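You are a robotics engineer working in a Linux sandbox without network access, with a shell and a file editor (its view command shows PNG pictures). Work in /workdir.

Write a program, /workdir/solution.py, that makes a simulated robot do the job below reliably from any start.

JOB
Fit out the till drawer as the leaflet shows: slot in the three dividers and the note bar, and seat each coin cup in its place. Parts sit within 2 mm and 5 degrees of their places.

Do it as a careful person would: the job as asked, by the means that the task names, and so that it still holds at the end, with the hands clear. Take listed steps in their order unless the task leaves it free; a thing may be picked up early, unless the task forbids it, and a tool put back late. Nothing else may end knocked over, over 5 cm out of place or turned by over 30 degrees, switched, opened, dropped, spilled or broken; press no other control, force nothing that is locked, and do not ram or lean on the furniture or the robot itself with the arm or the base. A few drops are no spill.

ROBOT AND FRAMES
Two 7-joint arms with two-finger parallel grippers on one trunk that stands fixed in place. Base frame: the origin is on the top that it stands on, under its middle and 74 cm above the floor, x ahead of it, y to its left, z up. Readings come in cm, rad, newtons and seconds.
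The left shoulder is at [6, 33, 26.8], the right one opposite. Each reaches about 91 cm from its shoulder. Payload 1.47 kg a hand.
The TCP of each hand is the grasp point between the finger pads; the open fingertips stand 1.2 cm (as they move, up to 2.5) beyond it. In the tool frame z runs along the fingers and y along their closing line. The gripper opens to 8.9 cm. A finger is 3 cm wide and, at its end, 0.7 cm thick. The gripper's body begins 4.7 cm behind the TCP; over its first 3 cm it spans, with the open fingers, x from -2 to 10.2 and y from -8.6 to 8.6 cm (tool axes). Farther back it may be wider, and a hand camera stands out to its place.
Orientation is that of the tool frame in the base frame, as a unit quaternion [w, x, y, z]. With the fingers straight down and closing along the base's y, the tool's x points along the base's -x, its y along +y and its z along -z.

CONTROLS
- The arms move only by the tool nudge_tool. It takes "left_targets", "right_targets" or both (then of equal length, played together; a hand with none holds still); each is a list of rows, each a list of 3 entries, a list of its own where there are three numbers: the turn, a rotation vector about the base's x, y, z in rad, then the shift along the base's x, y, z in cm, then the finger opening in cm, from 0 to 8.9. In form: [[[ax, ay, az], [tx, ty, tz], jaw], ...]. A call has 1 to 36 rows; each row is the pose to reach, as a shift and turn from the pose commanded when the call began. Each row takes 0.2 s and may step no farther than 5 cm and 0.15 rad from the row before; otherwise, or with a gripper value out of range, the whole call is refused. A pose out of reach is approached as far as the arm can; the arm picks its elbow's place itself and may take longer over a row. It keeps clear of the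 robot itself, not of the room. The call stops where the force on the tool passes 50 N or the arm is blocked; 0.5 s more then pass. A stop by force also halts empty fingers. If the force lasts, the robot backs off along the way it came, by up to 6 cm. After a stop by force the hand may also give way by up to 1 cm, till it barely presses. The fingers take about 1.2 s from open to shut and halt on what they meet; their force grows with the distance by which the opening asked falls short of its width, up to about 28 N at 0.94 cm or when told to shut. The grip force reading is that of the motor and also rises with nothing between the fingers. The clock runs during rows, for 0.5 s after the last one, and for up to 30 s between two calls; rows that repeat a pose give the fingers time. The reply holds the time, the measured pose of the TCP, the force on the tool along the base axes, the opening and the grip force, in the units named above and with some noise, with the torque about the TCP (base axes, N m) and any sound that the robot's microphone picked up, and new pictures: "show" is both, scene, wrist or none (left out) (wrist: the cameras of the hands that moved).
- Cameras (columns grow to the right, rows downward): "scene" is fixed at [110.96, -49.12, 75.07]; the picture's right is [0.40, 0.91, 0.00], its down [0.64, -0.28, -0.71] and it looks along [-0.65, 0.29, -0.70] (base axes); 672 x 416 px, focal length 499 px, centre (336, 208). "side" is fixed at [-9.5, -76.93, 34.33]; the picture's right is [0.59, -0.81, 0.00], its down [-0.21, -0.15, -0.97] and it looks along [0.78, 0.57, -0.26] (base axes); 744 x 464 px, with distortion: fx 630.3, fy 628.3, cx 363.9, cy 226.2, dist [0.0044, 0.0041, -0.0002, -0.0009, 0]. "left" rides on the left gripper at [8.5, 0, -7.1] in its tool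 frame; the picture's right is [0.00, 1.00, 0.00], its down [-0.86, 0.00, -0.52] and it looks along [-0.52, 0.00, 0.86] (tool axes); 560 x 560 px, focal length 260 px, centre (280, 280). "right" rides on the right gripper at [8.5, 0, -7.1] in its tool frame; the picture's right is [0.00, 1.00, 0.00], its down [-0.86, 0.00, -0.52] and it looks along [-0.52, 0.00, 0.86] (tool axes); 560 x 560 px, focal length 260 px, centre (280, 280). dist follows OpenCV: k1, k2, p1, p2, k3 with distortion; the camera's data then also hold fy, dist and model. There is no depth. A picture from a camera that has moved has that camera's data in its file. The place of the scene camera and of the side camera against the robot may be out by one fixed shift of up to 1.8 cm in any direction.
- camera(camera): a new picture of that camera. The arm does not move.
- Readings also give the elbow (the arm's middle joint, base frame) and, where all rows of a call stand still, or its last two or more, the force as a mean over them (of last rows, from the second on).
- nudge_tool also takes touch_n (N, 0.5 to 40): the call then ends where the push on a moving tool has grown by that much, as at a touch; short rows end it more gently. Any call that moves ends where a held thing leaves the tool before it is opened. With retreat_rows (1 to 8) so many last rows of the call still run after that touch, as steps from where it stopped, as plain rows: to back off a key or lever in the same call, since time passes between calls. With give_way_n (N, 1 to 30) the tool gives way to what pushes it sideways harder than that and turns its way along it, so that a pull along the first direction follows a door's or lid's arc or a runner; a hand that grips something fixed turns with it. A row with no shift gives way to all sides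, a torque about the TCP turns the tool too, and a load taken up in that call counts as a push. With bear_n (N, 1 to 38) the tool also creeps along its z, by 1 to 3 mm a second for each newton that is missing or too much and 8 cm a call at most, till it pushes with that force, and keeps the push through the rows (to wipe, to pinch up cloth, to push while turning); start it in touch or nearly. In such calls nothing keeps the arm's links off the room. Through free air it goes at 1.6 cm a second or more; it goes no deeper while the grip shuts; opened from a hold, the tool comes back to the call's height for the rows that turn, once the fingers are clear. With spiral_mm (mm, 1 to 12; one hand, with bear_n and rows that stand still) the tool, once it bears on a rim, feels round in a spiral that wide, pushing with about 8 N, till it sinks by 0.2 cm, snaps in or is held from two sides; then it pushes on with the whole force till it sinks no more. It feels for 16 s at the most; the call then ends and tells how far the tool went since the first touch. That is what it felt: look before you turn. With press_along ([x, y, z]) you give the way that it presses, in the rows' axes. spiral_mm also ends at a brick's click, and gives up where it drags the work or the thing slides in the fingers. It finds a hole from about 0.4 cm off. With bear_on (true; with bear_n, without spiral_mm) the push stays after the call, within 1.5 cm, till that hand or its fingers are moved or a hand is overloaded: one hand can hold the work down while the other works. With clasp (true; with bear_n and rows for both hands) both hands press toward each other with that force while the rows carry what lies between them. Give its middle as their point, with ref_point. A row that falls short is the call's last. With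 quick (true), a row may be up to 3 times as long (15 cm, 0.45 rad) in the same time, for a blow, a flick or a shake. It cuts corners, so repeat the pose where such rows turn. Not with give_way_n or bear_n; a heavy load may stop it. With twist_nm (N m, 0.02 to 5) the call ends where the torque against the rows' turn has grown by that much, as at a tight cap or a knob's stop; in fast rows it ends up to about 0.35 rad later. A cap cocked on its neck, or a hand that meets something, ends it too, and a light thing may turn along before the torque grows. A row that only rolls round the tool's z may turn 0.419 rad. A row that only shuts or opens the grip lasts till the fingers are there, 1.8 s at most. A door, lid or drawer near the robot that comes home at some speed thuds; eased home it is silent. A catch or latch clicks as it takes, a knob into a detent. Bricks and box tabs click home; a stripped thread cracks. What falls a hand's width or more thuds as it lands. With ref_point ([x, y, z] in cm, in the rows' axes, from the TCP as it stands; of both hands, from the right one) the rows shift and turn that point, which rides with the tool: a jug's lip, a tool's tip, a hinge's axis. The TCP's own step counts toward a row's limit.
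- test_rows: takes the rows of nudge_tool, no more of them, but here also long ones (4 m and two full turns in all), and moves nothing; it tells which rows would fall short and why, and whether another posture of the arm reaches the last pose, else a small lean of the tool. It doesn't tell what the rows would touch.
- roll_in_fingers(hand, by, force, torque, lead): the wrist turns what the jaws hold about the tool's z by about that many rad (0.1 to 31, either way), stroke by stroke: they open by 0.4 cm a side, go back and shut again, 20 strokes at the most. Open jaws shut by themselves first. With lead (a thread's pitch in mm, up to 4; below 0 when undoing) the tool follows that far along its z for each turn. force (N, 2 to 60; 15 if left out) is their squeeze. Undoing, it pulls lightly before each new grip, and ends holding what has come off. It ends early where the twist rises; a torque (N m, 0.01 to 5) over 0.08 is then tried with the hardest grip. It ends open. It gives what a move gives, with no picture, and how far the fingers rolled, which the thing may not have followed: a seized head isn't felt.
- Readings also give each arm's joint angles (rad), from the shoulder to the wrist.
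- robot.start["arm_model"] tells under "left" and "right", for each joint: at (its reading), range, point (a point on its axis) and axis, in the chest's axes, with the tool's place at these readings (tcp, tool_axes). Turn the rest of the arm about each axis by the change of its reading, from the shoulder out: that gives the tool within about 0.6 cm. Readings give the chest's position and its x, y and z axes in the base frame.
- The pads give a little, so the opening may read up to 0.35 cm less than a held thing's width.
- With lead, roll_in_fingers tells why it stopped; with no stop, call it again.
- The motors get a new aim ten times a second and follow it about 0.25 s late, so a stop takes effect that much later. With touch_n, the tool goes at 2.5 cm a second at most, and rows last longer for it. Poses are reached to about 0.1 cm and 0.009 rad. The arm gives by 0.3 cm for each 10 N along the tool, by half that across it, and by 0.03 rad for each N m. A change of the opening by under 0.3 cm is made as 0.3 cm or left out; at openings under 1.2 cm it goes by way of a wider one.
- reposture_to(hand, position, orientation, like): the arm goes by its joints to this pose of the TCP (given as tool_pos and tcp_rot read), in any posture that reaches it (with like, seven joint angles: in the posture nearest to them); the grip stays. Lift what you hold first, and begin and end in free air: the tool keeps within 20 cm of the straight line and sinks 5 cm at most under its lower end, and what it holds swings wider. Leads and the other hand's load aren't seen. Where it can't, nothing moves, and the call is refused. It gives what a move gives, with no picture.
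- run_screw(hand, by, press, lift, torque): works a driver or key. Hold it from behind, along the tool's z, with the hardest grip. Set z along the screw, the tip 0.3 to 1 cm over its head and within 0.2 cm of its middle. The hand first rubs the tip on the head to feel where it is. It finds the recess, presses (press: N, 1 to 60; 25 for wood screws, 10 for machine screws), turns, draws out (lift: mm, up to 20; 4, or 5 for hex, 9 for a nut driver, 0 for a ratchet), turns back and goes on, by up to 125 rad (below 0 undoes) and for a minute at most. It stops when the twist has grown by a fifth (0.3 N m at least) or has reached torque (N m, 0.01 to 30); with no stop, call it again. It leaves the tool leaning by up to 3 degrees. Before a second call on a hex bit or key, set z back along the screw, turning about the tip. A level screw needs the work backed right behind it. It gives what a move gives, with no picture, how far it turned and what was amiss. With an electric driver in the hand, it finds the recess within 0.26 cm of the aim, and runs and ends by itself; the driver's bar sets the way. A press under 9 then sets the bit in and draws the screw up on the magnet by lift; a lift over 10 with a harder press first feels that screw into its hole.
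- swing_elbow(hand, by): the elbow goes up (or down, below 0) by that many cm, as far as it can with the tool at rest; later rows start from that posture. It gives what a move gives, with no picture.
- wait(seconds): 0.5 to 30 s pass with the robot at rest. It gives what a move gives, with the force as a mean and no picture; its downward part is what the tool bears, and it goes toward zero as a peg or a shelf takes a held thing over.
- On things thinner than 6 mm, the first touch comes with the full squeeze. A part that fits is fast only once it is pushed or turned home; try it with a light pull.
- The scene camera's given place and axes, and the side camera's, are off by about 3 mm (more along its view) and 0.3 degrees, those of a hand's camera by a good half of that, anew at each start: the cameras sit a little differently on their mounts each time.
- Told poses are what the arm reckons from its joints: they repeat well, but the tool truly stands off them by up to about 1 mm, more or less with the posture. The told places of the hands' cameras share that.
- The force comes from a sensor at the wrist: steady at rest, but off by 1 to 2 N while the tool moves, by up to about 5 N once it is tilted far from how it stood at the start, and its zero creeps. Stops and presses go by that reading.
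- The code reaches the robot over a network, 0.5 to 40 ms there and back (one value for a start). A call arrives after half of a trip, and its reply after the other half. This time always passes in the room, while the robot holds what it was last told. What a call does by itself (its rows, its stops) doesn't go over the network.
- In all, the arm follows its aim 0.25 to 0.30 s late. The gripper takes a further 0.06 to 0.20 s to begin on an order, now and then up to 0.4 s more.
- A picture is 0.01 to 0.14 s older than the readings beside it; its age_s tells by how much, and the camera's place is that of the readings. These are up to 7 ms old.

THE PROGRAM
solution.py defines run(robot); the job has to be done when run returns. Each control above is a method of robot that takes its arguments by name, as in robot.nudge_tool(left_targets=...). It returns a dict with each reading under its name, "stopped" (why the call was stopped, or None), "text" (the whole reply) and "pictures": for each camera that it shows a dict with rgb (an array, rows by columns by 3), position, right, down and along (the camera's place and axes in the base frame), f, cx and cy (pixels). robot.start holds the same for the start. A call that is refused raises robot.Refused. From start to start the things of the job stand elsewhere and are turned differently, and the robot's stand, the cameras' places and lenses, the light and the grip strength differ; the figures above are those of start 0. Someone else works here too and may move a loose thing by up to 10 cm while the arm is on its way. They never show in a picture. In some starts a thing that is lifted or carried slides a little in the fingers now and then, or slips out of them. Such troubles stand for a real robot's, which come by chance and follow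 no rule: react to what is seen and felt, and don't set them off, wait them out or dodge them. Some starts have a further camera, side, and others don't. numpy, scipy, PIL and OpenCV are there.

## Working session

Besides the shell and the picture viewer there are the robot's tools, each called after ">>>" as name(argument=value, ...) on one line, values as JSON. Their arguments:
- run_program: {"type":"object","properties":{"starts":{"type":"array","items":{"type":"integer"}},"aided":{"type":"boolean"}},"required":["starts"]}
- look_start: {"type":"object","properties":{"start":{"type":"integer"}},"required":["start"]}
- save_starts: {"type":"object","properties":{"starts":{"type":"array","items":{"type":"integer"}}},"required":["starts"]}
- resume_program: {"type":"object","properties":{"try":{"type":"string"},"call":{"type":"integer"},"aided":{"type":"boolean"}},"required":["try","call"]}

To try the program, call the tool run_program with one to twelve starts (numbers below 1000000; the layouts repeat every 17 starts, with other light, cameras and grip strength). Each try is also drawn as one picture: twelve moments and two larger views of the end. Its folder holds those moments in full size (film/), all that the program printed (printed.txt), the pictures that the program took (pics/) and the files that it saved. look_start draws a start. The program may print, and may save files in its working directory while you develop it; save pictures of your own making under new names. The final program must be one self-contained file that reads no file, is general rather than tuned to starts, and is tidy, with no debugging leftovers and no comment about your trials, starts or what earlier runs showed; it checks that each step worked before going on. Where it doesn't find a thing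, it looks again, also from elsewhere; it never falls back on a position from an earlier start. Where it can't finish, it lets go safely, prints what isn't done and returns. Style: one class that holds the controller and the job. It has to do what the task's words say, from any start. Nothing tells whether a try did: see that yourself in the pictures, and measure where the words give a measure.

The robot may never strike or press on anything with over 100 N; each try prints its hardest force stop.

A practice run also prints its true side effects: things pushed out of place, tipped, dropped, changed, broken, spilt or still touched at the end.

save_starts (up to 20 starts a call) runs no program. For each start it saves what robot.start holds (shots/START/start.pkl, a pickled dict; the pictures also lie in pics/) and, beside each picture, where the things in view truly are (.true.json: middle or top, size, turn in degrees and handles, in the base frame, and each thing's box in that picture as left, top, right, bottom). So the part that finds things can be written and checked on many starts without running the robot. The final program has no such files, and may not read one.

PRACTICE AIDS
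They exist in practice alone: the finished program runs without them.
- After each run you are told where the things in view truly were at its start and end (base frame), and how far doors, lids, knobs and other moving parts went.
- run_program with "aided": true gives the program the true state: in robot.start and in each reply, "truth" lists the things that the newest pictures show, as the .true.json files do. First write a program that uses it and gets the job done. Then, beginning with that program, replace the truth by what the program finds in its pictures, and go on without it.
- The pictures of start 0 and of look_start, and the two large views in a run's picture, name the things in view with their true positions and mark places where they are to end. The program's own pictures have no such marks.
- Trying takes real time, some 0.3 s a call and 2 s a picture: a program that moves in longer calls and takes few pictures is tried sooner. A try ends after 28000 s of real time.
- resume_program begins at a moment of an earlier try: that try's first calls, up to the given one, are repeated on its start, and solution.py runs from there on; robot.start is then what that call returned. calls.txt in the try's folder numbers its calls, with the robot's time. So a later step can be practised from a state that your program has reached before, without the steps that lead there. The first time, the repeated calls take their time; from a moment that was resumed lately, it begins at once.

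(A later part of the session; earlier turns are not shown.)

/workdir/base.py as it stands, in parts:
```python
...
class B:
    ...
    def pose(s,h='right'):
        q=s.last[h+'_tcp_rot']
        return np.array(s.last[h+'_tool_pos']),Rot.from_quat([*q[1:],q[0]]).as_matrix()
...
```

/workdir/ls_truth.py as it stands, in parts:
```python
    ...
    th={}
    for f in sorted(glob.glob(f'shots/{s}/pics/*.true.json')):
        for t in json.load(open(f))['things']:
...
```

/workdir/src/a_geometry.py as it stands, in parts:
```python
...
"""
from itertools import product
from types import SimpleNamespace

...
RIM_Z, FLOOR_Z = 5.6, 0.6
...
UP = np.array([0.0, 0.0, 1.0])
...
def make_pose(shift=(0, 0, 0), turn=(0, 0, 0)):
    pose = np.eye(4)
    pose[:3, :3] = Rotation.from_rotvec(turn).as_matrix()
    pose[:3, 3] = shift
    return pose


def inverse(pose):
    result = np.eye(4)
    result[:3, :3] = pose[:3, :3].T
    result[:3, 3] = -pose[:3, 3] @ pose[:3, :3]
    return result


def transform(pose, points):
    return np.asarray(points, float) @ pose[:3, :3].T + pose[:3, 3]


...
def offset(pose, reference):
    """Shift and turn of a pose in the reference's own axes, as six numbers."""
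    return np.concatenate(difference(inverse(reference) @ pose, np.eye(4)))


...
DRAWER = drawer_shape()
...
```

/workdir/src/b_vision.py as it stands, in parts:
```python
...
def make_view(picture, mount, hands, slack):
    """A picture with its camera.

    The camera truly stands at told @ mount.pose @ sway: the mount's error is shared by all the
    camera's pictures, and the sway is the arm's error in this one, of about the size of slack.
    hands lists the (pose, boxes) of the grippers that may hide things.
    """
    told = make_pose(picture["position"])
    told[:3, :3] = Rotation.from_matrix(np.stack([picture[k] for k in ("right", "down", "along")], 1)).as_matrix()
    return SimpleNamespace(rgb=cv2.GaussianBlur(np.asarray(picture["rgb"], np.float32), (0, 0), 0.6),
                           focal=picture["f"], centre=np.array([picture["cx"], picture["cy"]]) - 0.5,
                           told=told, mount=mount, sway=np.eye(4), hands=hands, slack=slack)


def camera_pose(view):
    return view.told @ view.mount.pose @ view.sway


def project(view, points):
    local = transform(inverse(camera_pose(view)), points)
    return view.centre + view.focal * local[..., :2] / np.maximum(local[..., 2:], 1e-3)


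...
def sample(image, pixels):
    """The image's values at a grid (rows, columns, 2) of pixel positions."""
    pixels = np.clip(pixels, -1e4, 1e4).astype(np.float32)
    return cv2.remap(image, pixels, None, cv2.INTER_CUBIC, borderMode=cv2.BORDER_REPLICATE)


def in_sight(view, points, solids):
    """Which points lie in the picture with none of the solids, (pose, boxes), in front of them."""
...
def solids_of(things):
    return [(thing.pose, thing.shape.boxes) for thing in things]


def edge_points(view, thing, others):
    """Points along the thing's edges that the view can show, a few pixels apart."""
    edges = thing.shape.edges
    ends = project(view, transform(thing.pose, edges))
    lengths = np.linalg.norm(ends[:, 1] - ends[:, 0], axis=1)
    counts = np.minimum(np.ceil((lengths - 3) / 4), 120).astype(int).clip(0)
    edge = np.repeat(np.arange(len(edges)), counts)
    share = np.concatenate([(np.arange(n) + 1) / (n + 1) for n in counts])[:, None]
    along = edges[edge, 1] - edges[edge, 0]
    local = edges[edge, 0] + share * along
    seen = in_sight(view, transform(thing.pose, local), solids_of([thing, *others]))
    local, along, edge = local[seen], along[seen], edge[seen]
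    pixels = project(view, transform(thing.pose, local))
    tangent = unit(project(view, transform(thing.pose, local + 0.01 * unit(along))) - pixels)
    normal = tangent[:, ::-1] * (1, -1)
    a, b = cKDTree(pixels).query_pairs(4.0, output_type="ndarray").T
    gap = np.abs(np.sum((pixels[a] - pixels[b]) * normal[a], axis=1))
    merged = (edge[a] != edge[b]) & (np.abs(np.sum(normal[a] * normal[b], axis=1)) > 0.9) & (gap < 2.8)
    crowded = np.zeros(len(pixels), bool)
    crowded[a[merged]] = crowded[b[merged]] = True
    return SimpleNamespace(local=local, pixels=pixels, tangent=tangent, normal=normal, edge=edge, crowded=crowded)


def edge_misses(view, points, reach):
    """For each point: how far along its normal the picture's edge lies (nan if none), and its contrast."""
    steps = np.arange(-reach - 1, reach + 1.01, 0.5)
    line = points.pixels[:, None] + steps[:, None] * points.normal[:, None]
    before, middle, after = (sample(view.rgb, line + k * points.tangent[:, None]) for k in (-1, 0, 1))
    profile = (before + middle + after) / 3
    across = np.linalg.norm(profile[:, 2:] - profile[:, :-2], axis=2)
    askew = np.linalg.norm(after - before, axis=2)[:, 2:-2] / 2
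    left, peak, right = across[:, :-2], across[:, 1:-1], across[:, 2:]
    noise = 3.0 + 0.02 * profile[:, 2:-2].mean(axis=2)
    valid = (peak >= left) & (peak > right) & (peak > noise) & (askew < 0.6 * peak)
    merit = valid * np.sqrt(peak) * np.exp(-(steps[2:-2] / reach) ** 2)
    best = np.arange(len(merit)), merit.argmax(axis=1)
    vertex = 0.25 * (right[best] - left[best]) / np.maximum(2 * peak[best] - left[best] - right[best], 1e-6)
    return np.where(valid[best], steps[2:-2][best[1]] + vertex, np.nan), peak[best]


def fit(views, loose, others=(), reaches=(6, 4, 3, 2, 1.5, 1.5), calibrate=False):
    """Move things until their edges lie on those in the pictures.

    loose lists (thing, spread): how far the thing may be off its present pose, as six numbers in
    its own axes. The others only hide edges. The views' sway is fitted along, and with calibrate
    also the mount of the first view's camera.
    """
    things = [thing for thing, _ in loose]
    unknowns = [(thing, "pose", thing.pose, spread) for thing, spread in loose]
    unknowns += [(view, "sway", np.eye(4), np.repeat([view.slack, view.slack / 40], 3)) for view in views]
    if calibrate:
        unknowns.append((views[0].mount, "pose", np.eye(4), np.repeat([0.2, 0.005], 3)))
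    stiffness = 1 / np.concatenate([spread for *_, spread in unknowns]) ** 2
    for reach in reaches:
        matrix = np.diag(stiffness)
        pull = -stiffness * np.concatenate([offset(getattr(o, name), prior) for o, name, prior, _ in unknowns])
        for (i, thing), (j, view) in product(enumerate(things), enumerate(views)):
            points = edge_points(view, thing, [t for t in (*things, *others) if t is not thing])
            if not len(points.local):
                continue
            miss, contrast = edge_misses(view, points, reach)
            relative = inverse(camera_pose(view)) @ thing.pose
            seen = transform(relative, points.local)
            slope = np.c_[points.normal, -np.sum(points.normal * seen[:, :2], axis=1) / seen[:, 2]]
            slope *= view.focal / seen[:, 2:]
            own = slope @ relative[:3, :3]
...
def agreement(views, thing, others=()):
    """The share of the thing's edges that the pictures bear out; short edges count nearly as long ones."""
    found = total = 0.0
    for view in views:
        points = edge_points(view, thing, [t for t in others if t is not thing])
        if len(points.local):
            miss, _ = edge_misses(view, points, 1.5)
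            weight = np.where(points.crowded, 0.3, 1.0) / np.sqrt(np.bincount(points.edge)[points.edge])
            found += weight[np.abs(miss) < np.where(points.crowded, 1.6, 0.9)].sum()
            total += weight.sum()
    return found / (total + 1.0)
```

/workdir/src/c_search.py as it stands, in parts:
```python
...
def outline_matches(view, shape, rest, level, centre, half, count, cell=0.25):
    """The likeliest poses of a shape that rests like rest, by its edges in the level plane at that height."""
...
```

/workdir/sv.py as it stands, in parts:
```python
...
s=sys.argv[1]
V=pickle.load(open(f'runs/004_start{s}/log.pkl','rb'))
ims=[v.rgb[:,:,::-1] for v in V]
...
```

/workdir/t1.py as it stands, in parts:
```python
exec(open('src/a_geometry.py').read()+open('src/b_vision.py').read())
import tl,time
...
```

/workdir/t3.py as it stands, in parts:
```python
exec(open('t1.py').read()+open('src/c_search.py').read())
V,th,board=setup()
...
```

View /workdir/v/a.jpg

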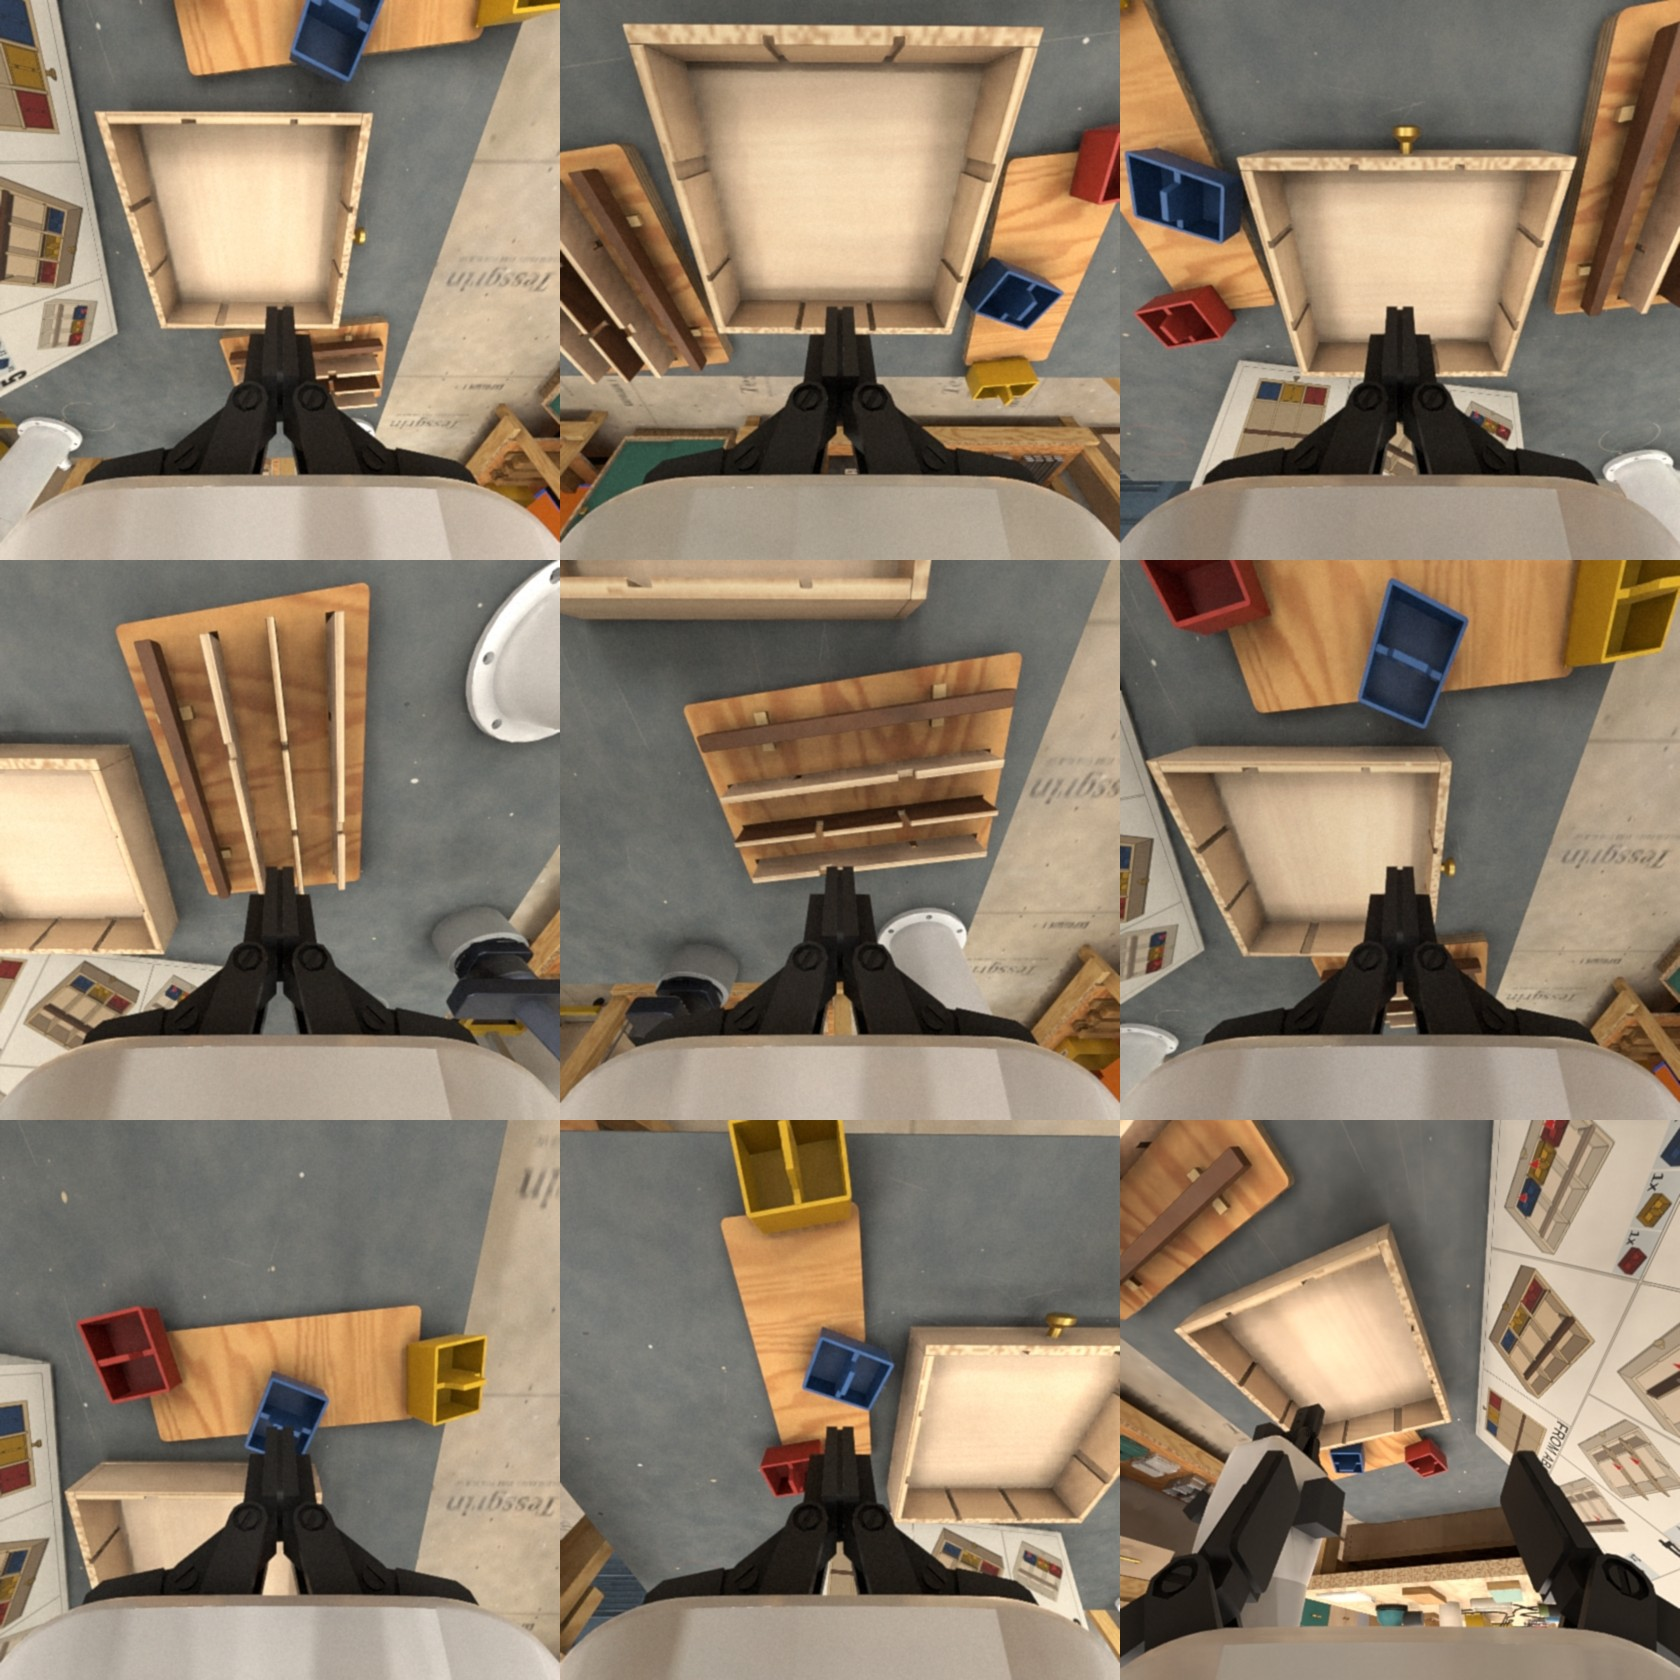

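```bash
cd /workdir; cat > t4.py <<'E'
exec(open('src/a_geometry.py').read()+open('src/b_vision.py').read()+open('src/c_search.py').read())
import pickle,time,json,glob,sys
np.set_printoptions(precision=2,suppress=True,linewidth=170)
NS=SimpleNamespace
def load(s):
    V=pickle.load(open(f'runs/004_start{s}/log.pkl','rb'))
    for v in V: v.rgb=v.rgb.astype(np.float32)
    return V
def truth(s):
    T={}
    for f in glob.glob(f'shots/{s}/pics/*.true.json'):
        d=json.load(open(f))
        for t in (d['things'] if isinstance(d,dict) and 'things' in d else d):
            T[t['name'],str(t.get('middle',t.get('centre')))]=t
    return list(T.values())
def show(t): return f"{transform(t.pose,t.shape.middle)} {Rotation.from_matrix(t.pose[:3,:3]).as_euler('xyz',True).round(1)}"
def draw(v,things,s=2):
    im=cv2.resize(v.rgb[:,:,::-1].clip(0,255).astype(np.uint8),None,fx=s,fy=s,interpolation=cv2.INTER_CUBIC)
    for t in things:
        P=edge_points(v,t,[o for o in things if o is not t])
        if not len(P.local): continue
        m,c=edge_misses(v,P,1.5)
        for p,mm,cr in zip(P.pixels,m,P.crowded):
            cv2.circle(im,tuple((((p+.5)*s-.5)*16).astype(int).tolist()),16,(255,200,0) if cr else (0,255,0) if abs(mm)<.9 else (0,0,255),-1,cv2.LINE_AA,4)
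    return im
STARTS=(1,2,3,5,7,10,11,12,14,15,16,25)
E
head -c 900 shots/1/pics/000_scene.true.json; echo; cat > t5.py <<'E'
exec(open('t4.py').read())
ims=[]
for s in STARTS:
    V=load(s); v=V[0]; t0=time.time(); c=[]
    for p in outline_matches(v,DRAWER,np.eye(4),RIM_Z,(55,-18),20,1):
        for k in range(4):
            t=NS(shape=DRAWER,pose=p@make_pose(turn=k*np.pi/2*UP)); fit([v],[(t,[1,1,.1,.003,.003,.1])],reaches=(4,3,2,1.5))
            c.append((agreement([v],t),t)); v.sway=np.eye(4)
    c.sort(key=lambda x:-x[0]); d=c[0][1]
    fit(V[:3],[(d,[1,1,.1,.003,.003,.1])],calibrate=True)
    pts=transform(d.pose,[(x,y,.6) for x in range(-6,7,2) for y in range(-6,7,2)])
    col=[np.median(sample(w.rgb,project(w,pts)[None])[0],0) for w in (V[0],V[8])]
    print(s,np.array([x[0] for x in c]),show(d),agreement(V[:3],d).round(2),offset(v.mount.pose,np.eye(4))*[10,10,10,1e3,1e3,1e3],col[0].round(),col[0]/col[0][1],col[1]/col[1][1],round(time.time()-t0,1))
    ims.append(V[6].rgb[:420,:,::-1])
cv2.imwrite('v/a.jpg',cv2.resize(np.vstack([np.hstack(ims[i:i+4]) for i in (0,4,8)]),None,fx=.75,fy=.75,interpolation=cv2.INTER_AREA))
E
python t5.py
```

```text
{"time_s": 0.0, "things": [{"name": "till drawer", "centre": [54.5, -15.0, 2.8], "size": [24.6, 26.0, 5.6], "yaw": 0.0, "tilt": 0, "foot_top_z": [0.0, 5.6], "box": [314, 168, 479, 300]}, {"name": "walnut coin divider", "centre": [27.0, -23.1, 2.9], "size": [23.5, 0.6, 4.5], "yaw": 98.0, "tilt": 0, "foot_top_z": [0.6, 5.1], "box": [255, 139, 345, 182]}, {"name": "birch note divider", "centre": [22.8, -23.7, 2.9], "size": [22.9, 0.6, 4.5], "yaw": 98.0, "tilt": 0, "foot_top_z": [0.6, 5.1], "box": [249, 131, 335, 172]}, {"name": "birch note divider", "centre": [31.3, -22.5, 2.9], "size": [22.9, 0.6, 4.5], "yaw": -82.0, "tilt":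 0, "foot_top_z": [0.6, 5.1], "box": [264, 148, 354, 192]}, {"name": "walnut note bar", "centre": [35.7, -21.9, 3.5], "size": [23.5, 1.2, 1.8], "yaw": 98.0, "tilt": 0, "foot_top_z": [2.6, 4.4], "box": [271, 159, 366, 201]}, {"name": "red coin cup", "centre": [79.1, -9.2
1 [0.94 0.83 0.41 0.39] [ 54.54 -14.92   2.63] [-0.1 -0.1 -0.1] 0.94 [ 0.03 -0.8  -0.64 -1.19  0.92  0.44] [254. 231. 191.] [1.1  1.   0.83] [1.15 1.   0.82] 3.5
2 [0.97 0.86 0.36 0.33] [ 54.95 -15.07   2.65] [-0.1  0.1 -4. ] 0.97 [ 0.55 -0.07 -0.47 -0.5   1.53  0.39] [232. 217. 186.] [1.07 1.   0.86] [1.09 1.   0.85] 3.5
3 [0.94 0.83 0.41 0.34] [ 54.77 -14.93   2.55] [-0.   0.1  0.3] 0.95 [-1.24 -0.34 -0.57  0.1  -1.63 -0.17] [248. 231. 200.] [1.07 1.   0.87] [1.11 1.   0.87] 3.5
5 [0.98 0.84 0.41 0.38] [ 55.83 -15.81   2.72] [-0.1 -0.   1.1] 0.97 [-0.21 -0.33  0.   -4.71  1.92  1.  ] [245. 226. 196.] [1.08 1.   0.87] [1.09 1.   0.86] 3.4
7 [0.94 0.8  0.35 0.35] [ 55.01 -17.87   2.78] [-0.1 -0.1 -1.2] 0.95 [ 0.42  0.52  0.15 -1.14  0.99  0.12] [210. 193. 169.] [1.09 1.   0.88] [1.12 1.   0.85] 3.4
10 [0.96 0.84 0.43 0.4 ] [ 56.02 -15.53   2.89] [ 0.4  0.3 -3.1] 0.69 [ 2.57 -1.42  0.47 -8.6  -8.19 -7.05] [202. 188. 167.] [1.07 1.   0.89] [1.11 1.   0.87] 3.6
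11 [0.92 0.77 0.43 0.42] [ 53.   -17.37   2.92] [-0.   0.1  1.2] 0.93 [-0.28  0.85  0.66  0.76  0.96  0.75] [200. 186. 159.] [1.07 1.   0.85] [1.1  1.   0.84] 3.4
12 [0.97 0.83 0.39 0.36] [ 54.79 -14.6    2.96] [  -0.    -0.1 -176.7] 0.98 [ 0.97  0.49  0.74 -4.21  0.35 -0.45] [237. 215. 179.] [1.1  1.   0.83] [1.1  1.   0.83] 3.2
14 [0.95 0.86 0.47 0.46] [ 54.78 -14.98   2.9 ] [0.3 0.2 0.2] 0.54 [-0.01 -1.97  0.2  -8.86  0.33  0.42] [229. 198. 168.] [1.16 1.   0.85] [1.15 1.   0.86] 3.1
15 [0.91 0.73 0.47 0.45] [ 53.07 -18.75   2.56] [  0.2  -0.  -90.8] 0.84 [ 1.98 -1.02 -1.44  0.89 -2.64 -2.53] [236. 208. 180.] [1.13 1.   0.86] [1.01 1.   0.85] 3.2
16 [0.96 0.84 0.39 0.34] [ 53.81 -23.24   2.67] [   0.1   -0.2 -174.5] 0.75 [-0.89 -2.09 -0.88 -2.42  1.49  0.21] [235. 223. 205.] [1.05 1.   0.92] [1.1 1.  0.9] 3.3
25 [0.94 0.8  0.35 0.29] [ 50.58 -16.89   2.7 ] [-0.   0.1  1.2] 0.92 [-0.34 -0.08  0.06 -1.76 -0.57 -0.01] [153. 134. 109.] [1.15 1.   0.81] [1.17 1.   0.81] 3.3[ WARN:0@41.228] global loadsave.cpp:1063 imwrite_ Unsupported depth image for selected encoder is fallbacked to CV_8U.
```

View /workdir/v/a.jpg

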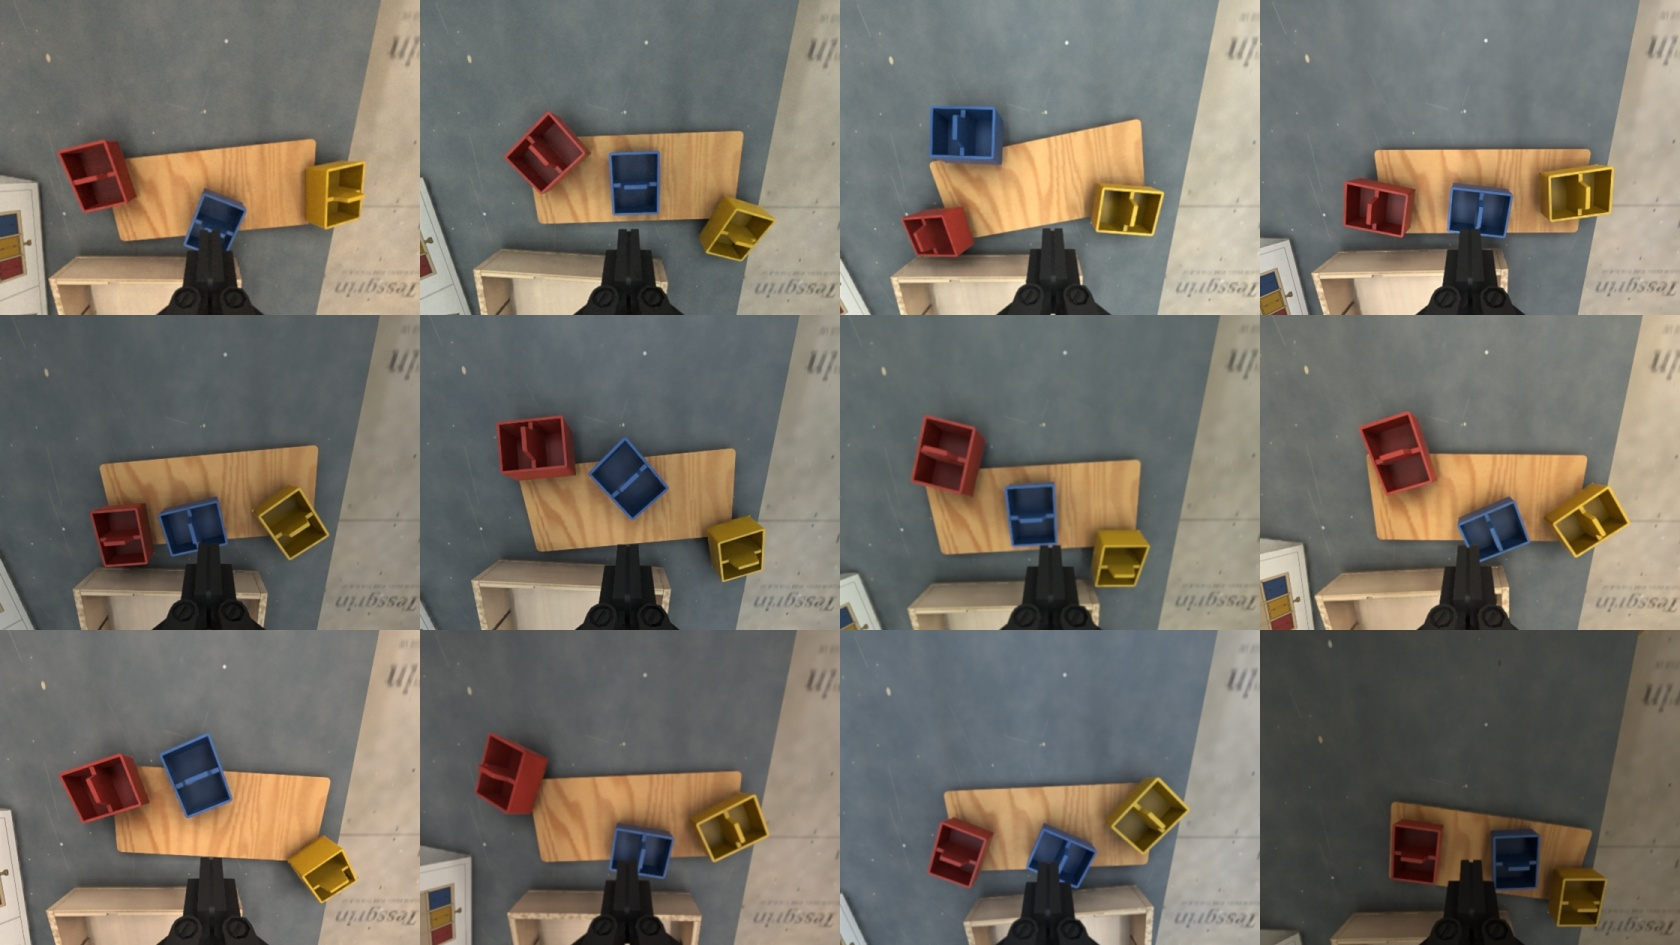

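```bash
cd /workdir; cat > t5.py <<'E'
exec(open('t4.py').read())
ims=[]
for s in (10,14,15,16):
    V=load(s); v=V[0]; t0=time.time(); c=[]
    for p in outline_matches(v,DRAWER,np.eye(4),RIM_Z,(55,-18),20,1):
        for k in range(4):
            t=NS(shape=DRAWER,pose=p@make_pose(turn=k*np.pi/2*UP)); fit([v],[(t,[1,1,.1,.003,.003,.1])],reaches=(4,3,2,1.5))
            c.append((agreement([v],t),t)); v.sway=np.eye(4)
    c.sort(key=lambda x:-x[0]); d=c[0][1]
    for w in V[:3]:
        t=NS(shape=DRAWER,pose=d.pose); fit([w],[(t,[1,1,.5,.01,.01,.1])],reaches=(10,8,6,4,3,2,1.5)); print(s,show(t),agreement([w],t).round(2)); w.sway=np.eye(4)
    if s in(14,10): ims.append(np.hstack([draw(w,[d],1)[:400] for w in V[:3]]))
cv2.imwrite('v/a.png',np.vstack(ims))
E
python t5.py
```

```text
10 [ 56.1  -15.49   2.88] [-0.1 -0.2 -3.1] 0.96
10 [ 55.71 -15.4    2.87] [ 0.3 -0.  -3.1] 0.97
10 [ 55.96 -15.85   2.84] [-0.2 -0.  -3.1] 0.97
14 [ 54.84 -14.94   2.88] [ 0.  -0.2  0.2] 0.96
14 [ 54.51 -14.59   2.87] [0.2 0.1 0.2] 0.97
14 [ 54.47 -15.22   3.22] [ 1.5 -1.   0. ] 0.61
15 [ 52.85 -18.68   2.5 ] [  0.2   0.  -90.9] 0.91
15 [ 52.97 -18.94   2.48] [  0.2  -0.2 -90.8] 0.72
15 [ 53.23 -18.57   2.49] [ -0.2   0.  -90.9] 0.96
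16 [ 53.74 -23.18   2.65] [  -0.2   -0.1 -174.6] 0.96
16 [ 53.86 -23.52   2.68] [   0.1   -0.1 -174.6] 0.87
16 [ 53.93 -23.1    2.9 ] [   1.5    0.8 -175.3] 0.72
```

View /workdir/v/a.png

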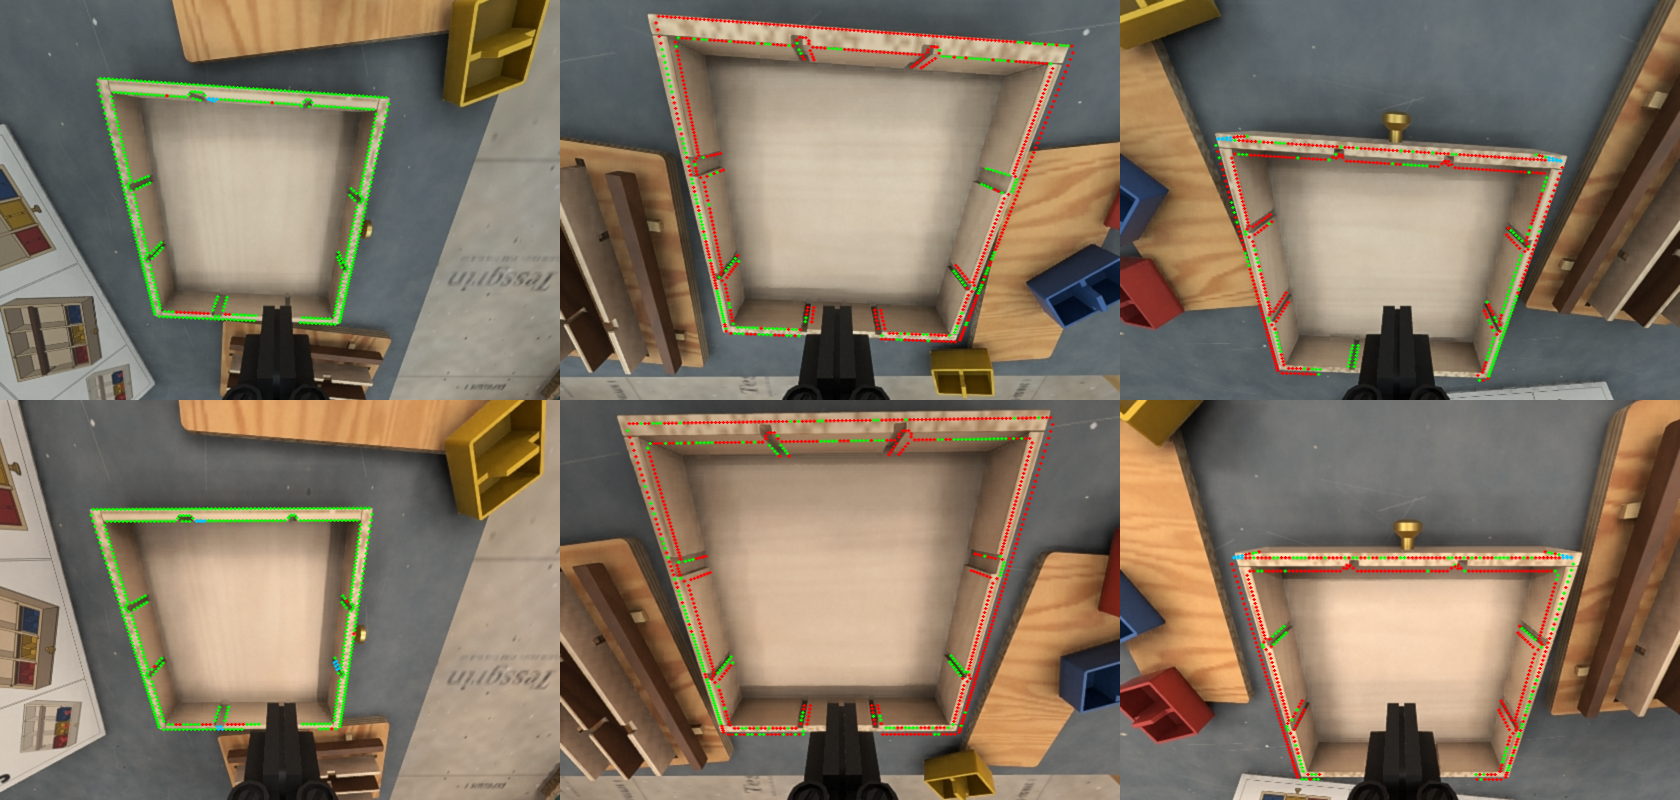

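```bash
cd /workdir; python - <<'E'
s=open('src/b_vision.py').read()
old=s[s.index('def edge_misses'):s.index('def fit(')]
new='''def edge_profiles(view, points, reach):
    """Steps along the points' normals, the contrast across them there, and where it peaks as an edge does."""
    steps = np.arange(-reach - 1, reach + 1.01, 0.5)
    line = points.pixels[:, None] + steps[:, None] * points.normal[:, None]
    before, middle, after = (sample(view.rgb, line + k * points.tangent[:, None]) for k in (-1, 0, 1))
    profile = (before + middle + after) / 3
    across = np.linalg.norm(profile[:, 2:] - profile[:, :-2], axis=2)
    askew = np.linalg.norm(after - before, axis=2)[:, 2:-2] / 2
    left, peak, right = across[:, :-2], across[:, 1:-1], across[:, 2:]
    noise = 3.0 + 0.02 * profile[:, 2:-2].mean(axis=2)
    valid = (peak >= left) & (peak > right) & (peak > noise) & (askew < 0.6 * peak)
    return steps[2:-2] + 0.25 * valid * (right - left) / np.maximum(2 * peak - left - right, 1e-6), peak * valid


def edge_misses(view, points, reach):
    """For each point: how far along its normal the picture's edge lies (nan if none), and its contrast."""
    steps, contrast = edge_profiles(view, points, reach)
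    best = np.arange(len(steps)), np.argmax(np.sqrt(contrast) * np.exp(-(steps / reach) ** 2), axis=1)
    return np.where(contrast[best] > 0, steps[best], np.nan), contrast[best]


def snap(views, thing, others, span, swing):
    """Slide the thing on the level, and turn it, to where the most of its edges meet those of the pictures."""
    middle, radius = transform(thing.pose, thing.shape.middle), thing.shape.high[0]
    grid = np.array(list(product(*(np.linspace(-a, a, 2 * min(int(a * scale / 0.07), 12) + 3)
                                   for a, scale in ((span, 1), (span, 1), (swing, radius / 2))))))
    score = -1e-3 * np.abs(grid).sum(axis=1)
    for view in views:
        points = edge_points(view, thing, others)
        if len(points.local):
            world = transform(thing.pose, points.local)
            slopes = [np.sum((project(view, world + 0.01 * way) - points.pixels) * points.normal, axis=1) / 0.01
                      for way in (*np.eye(3)[:2], np.cross(UP, world - middle))]
            moves = np.float32(grid) @ np.float32(slopes)
            reach = np.ceil(np.abs(moves).max())
            contrast = edge_profiles(view, points, reach)[1]
            merit = cv2.GaussianBlur(contrast / (contrast + 10), (9, 1), 2.0) * points.weight[:, None]
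            score += merit[np.arange(len(merit)), np.int32(2 * (moves + reach) + 0.5)].sum(axis=1)
    x, y, turn = grid[score.argmax()]
    thing.pose = make_pose(middle + (x, y, 0), turn * UP) @ make_pose(-middle) @ thing.pose


'''
s=s.replace(old,new)
s=s.replace('''    seen = in_sight(view, transform(thing.pose, local), solids_of([thing, *others]))
''','''    world = transform(thing.pose, local)
    seen = in_sight(view, world, solids_of([thing, *(t for t in others if t is not thing)]))
    seen &= world[:, 2] > thing.ground
''')
s=s.replace('''    return SimpleNamespace(local=local, pixels=pixels, tangent=tangent, normal=normal, edge=edge, crowded=crowded)
''','''    return SimpleNamespace(local=local, pixels=pixels, tangent=tangent, normal=normal, edge=edge, crowded=crowded,
                           weight=np.where(crowded, 0.3, 1.0) / np.sqrt(np.bincount(edge)[edge]))
''')
s=s.replace("points = edge_points(view, thing, [t for t in (*things, *others) if t is not thing])","points = edge_points(view, thing, (*things, *others))")
s=s.replace("points = edge_points(view, thing, [t for t in others if t is not thing])","points = edge_points(view, thing, others)")
s=s.replace('''            weight = np.where(points.crowded, 0.3, 1.0) / np.sqrt(np.bincount(points.edge)[points.edge])
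            found += weight[np.abs(miss) < np.where(points.crowded, 1.6, 0.9)].sum()
            total += weight.sum()
''','''            found += points.weight[np.abs(miss) < np.where(points.crowded, 1.6, 0.9)].sum()
            total += points.weight.sum()
''')
s=s.replace("reaches=(6, 4, 3, 2, 1.5, 1.5)","reaches=(3, 3, 2, 1.5, 1.5)")
s=s.replace("cv2.GaussianBlur(np.asarray(picture[\"rgb\"], np.float32), (0, 0), 0.6),","cv2.GaussianBlur(np.asarray(picture[\"rgb\"], np.float32), (0, 0), 0.6),")
s+='''def register(view, thing, others):
    """Set the view's sway so that the picture's thing lies on the known one."""
    seen, trial = copy(thing), copy(view)
    snap([trial], seen, others, 0.8, 0.02)
    fit([trial], [(seen, (0.3, 0.3, 0.3, 0.005, 0.005, 0.01))], others)
    view.sway = inverse(view.told @ view.mount.pose) @ thing.pose @ inverse(seen.pose) @ camera_pose(trial)


'''
open('src/b_vision.py','w').write(s)
s=open('src/a_geometry.py').read()
s=s.replace("from itertools import product\n","from copy import copy\nfrom itertools import product\n")
open('src/a_geometry.py','w').write(s)
E
cat > t5.py <<'E'
exec(open('t4.py').read())
D={}
for s in STARTS:
    V=load(s); v=V[0]; t0=time.time(); c=[]
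    for p in outline_matches(v,DRAWER,np.eye(4),RIM_Z,(55,-18),20,1):
        for k in range(4):
            t=NS(shape=DRAWER,pose=p@make_pose(turn=k*np.pi/2*UP),ground=0); fit([v],[(t,[1,1,.2,.003,.003,.1])],reaches=(4,3,2,1.5))
            c.append((agreement([v],t),t)); v.sway=np.eye(4)
    c.sort(key=lambda x:-x[0]); d=c[0][1]
    for w in V[:3]: register(w,d,[])
    fit(V[:3],[(d,[1,1,.3,.005,.005,.1])],calibrate=True)
    print(s,show(d),agreement(V[:3],d).round(2),offset(v.mount.pose,np.eye(4))*[10,10,10,1e3,1e3,1e3],[np.linalg.norm(w.sway[:3,3]*10).round(2).item() for w in V[:3]],end=' ')
    w=V[8]; register(w,d,[]); print(offset(w.sway,np.eye(4))*[10,10,10,1e3,1e3,1e3],agreement([w],d).round(2),round(time.time()-t0,1))
    D[s]=(d.pose,v.mount.pose)
pickle.dump(D,open('drawers.pkl','wb'))
E
python t5.py
```

```text
1 [ 54.54 -14.92   2.62] [-0.1 -0.1 -0.1] 0.94 [ 0.02 -0.87 -0.5  -1.14  0.94  0.46] [0.25, 0.15, 0.27] [  1.31  -2.36   1.06 -12.21  -1.86   6.79] 0.64 3.6
2 [ 54.95 -15.07   2.62] [-0.1  0.1 -4. ] 0.97 [ 0.54 -0.22 -0.23 -0.52  1.56  0.41] [0.19, 0.11, 0.16] [-2.76 -1.27  3.22  2.61  0.06 -2.26] 0.93 3.7
3 [ 54.77 -14.93   2.51] [-0.   0.   0.3] 0.94 [-1.24 -0.43 -0.31  0.33 -1.69 -0.22] [0.16, 0.18, 0.22] [ 2.05  0.02  2.21  0.75 -0.58 -1.46] 0.91 3.4
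5 [ 55.83 -15.81   2.73] [-0.1 -0.   1.1] 0.97 [-0.21 -0.31 -0.03 -4.73  1.92  1.  ] [0.25, 0.19, 0.22] [0.58 1.13 1.54 4.21 0.06 0.17] 0.85 3.7
7 [ 55.01 -17.87   2.77] [-0.1 -0.1 -1.2] 0.96 [ 0.42  0.47  0.23 -1.14  0.99  0.12] [0.29, 0.32, 0.47] [ 0.13 -0.82  1.66  3.3  -0.02 -3.03] 0.95 3.4
10 [ 55.84 -15.62   2.89] [-0.  -0.  -3.1] 0.97 [ 1.25  1.15  0.79 -3.92  0.15 -0.99] [0.16, 0.08, 0.13] [ 1.92  0.2  -0.62  1.05  1.74 -0.61] 0.89 3.5
11 [ 53.   -17.37   2.94] [-0.   0.1  1.2] 0.94 [-0.29  0.94  0.56  0.87  0.99  0.77] [0.11, 0.13, 0.06] [-2.64  4.77  3.04  2.78 -4.52  2.17] 0.96 3.9
12 [ 54.79 -14.6    2.99] [  -0.    -0.1 -176.7] 0.98 [ 0.98  0.64  0.49 -4.21  0.32 -0.47] [0.16, 0.25, 0.1] [ 0.57  3.84 -1.05  6.43  0.34 -1.  ] 0.91 3.8
14 [ 54.47 -14.93   2.89] [-0.  -0.1  0.2] 0.95 [-1.1   2.21  1.4  -3.67  2.72  2.41] [0.12, 0.04, 0.14] [-1.1  -0.55 -1.12 -0.04  1.45 -2.84] 0.89 3.8
15 [ 53.11 -18.83   2.5 ] [  0.    0.1 -90.8] 0.95 [ 1.61 -2.45 -1.7  -1.47 -0.66 -1.62] [0.28, 0.23, 0.08] [ 0.57 -0.84  0.89 -2.39 -0.07  4.08] 0.94 3.8
16 [ 53.99 -23.28   2.65] [   0.    -0.1 -174.6] 0.94 [ 0.59 -1.77 -1.1   1.42  1.9   0.85] [0.15, 0.17, 0.17] [-0.01  1.64  3.67  3.76 -4.28 -1.02] 0.87 4.0
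25 [ 50.58 -16.89   2.7 ] [-0.   0.1  1.2] 0.92 [-0.34 -0.06  0.05 -1.72 -0.59 -0.03] [0.15, 0.08, 0.13] [ 2.23  1.42  1.29  0.92 -4.03 -5.43] 0.94 4.0
```

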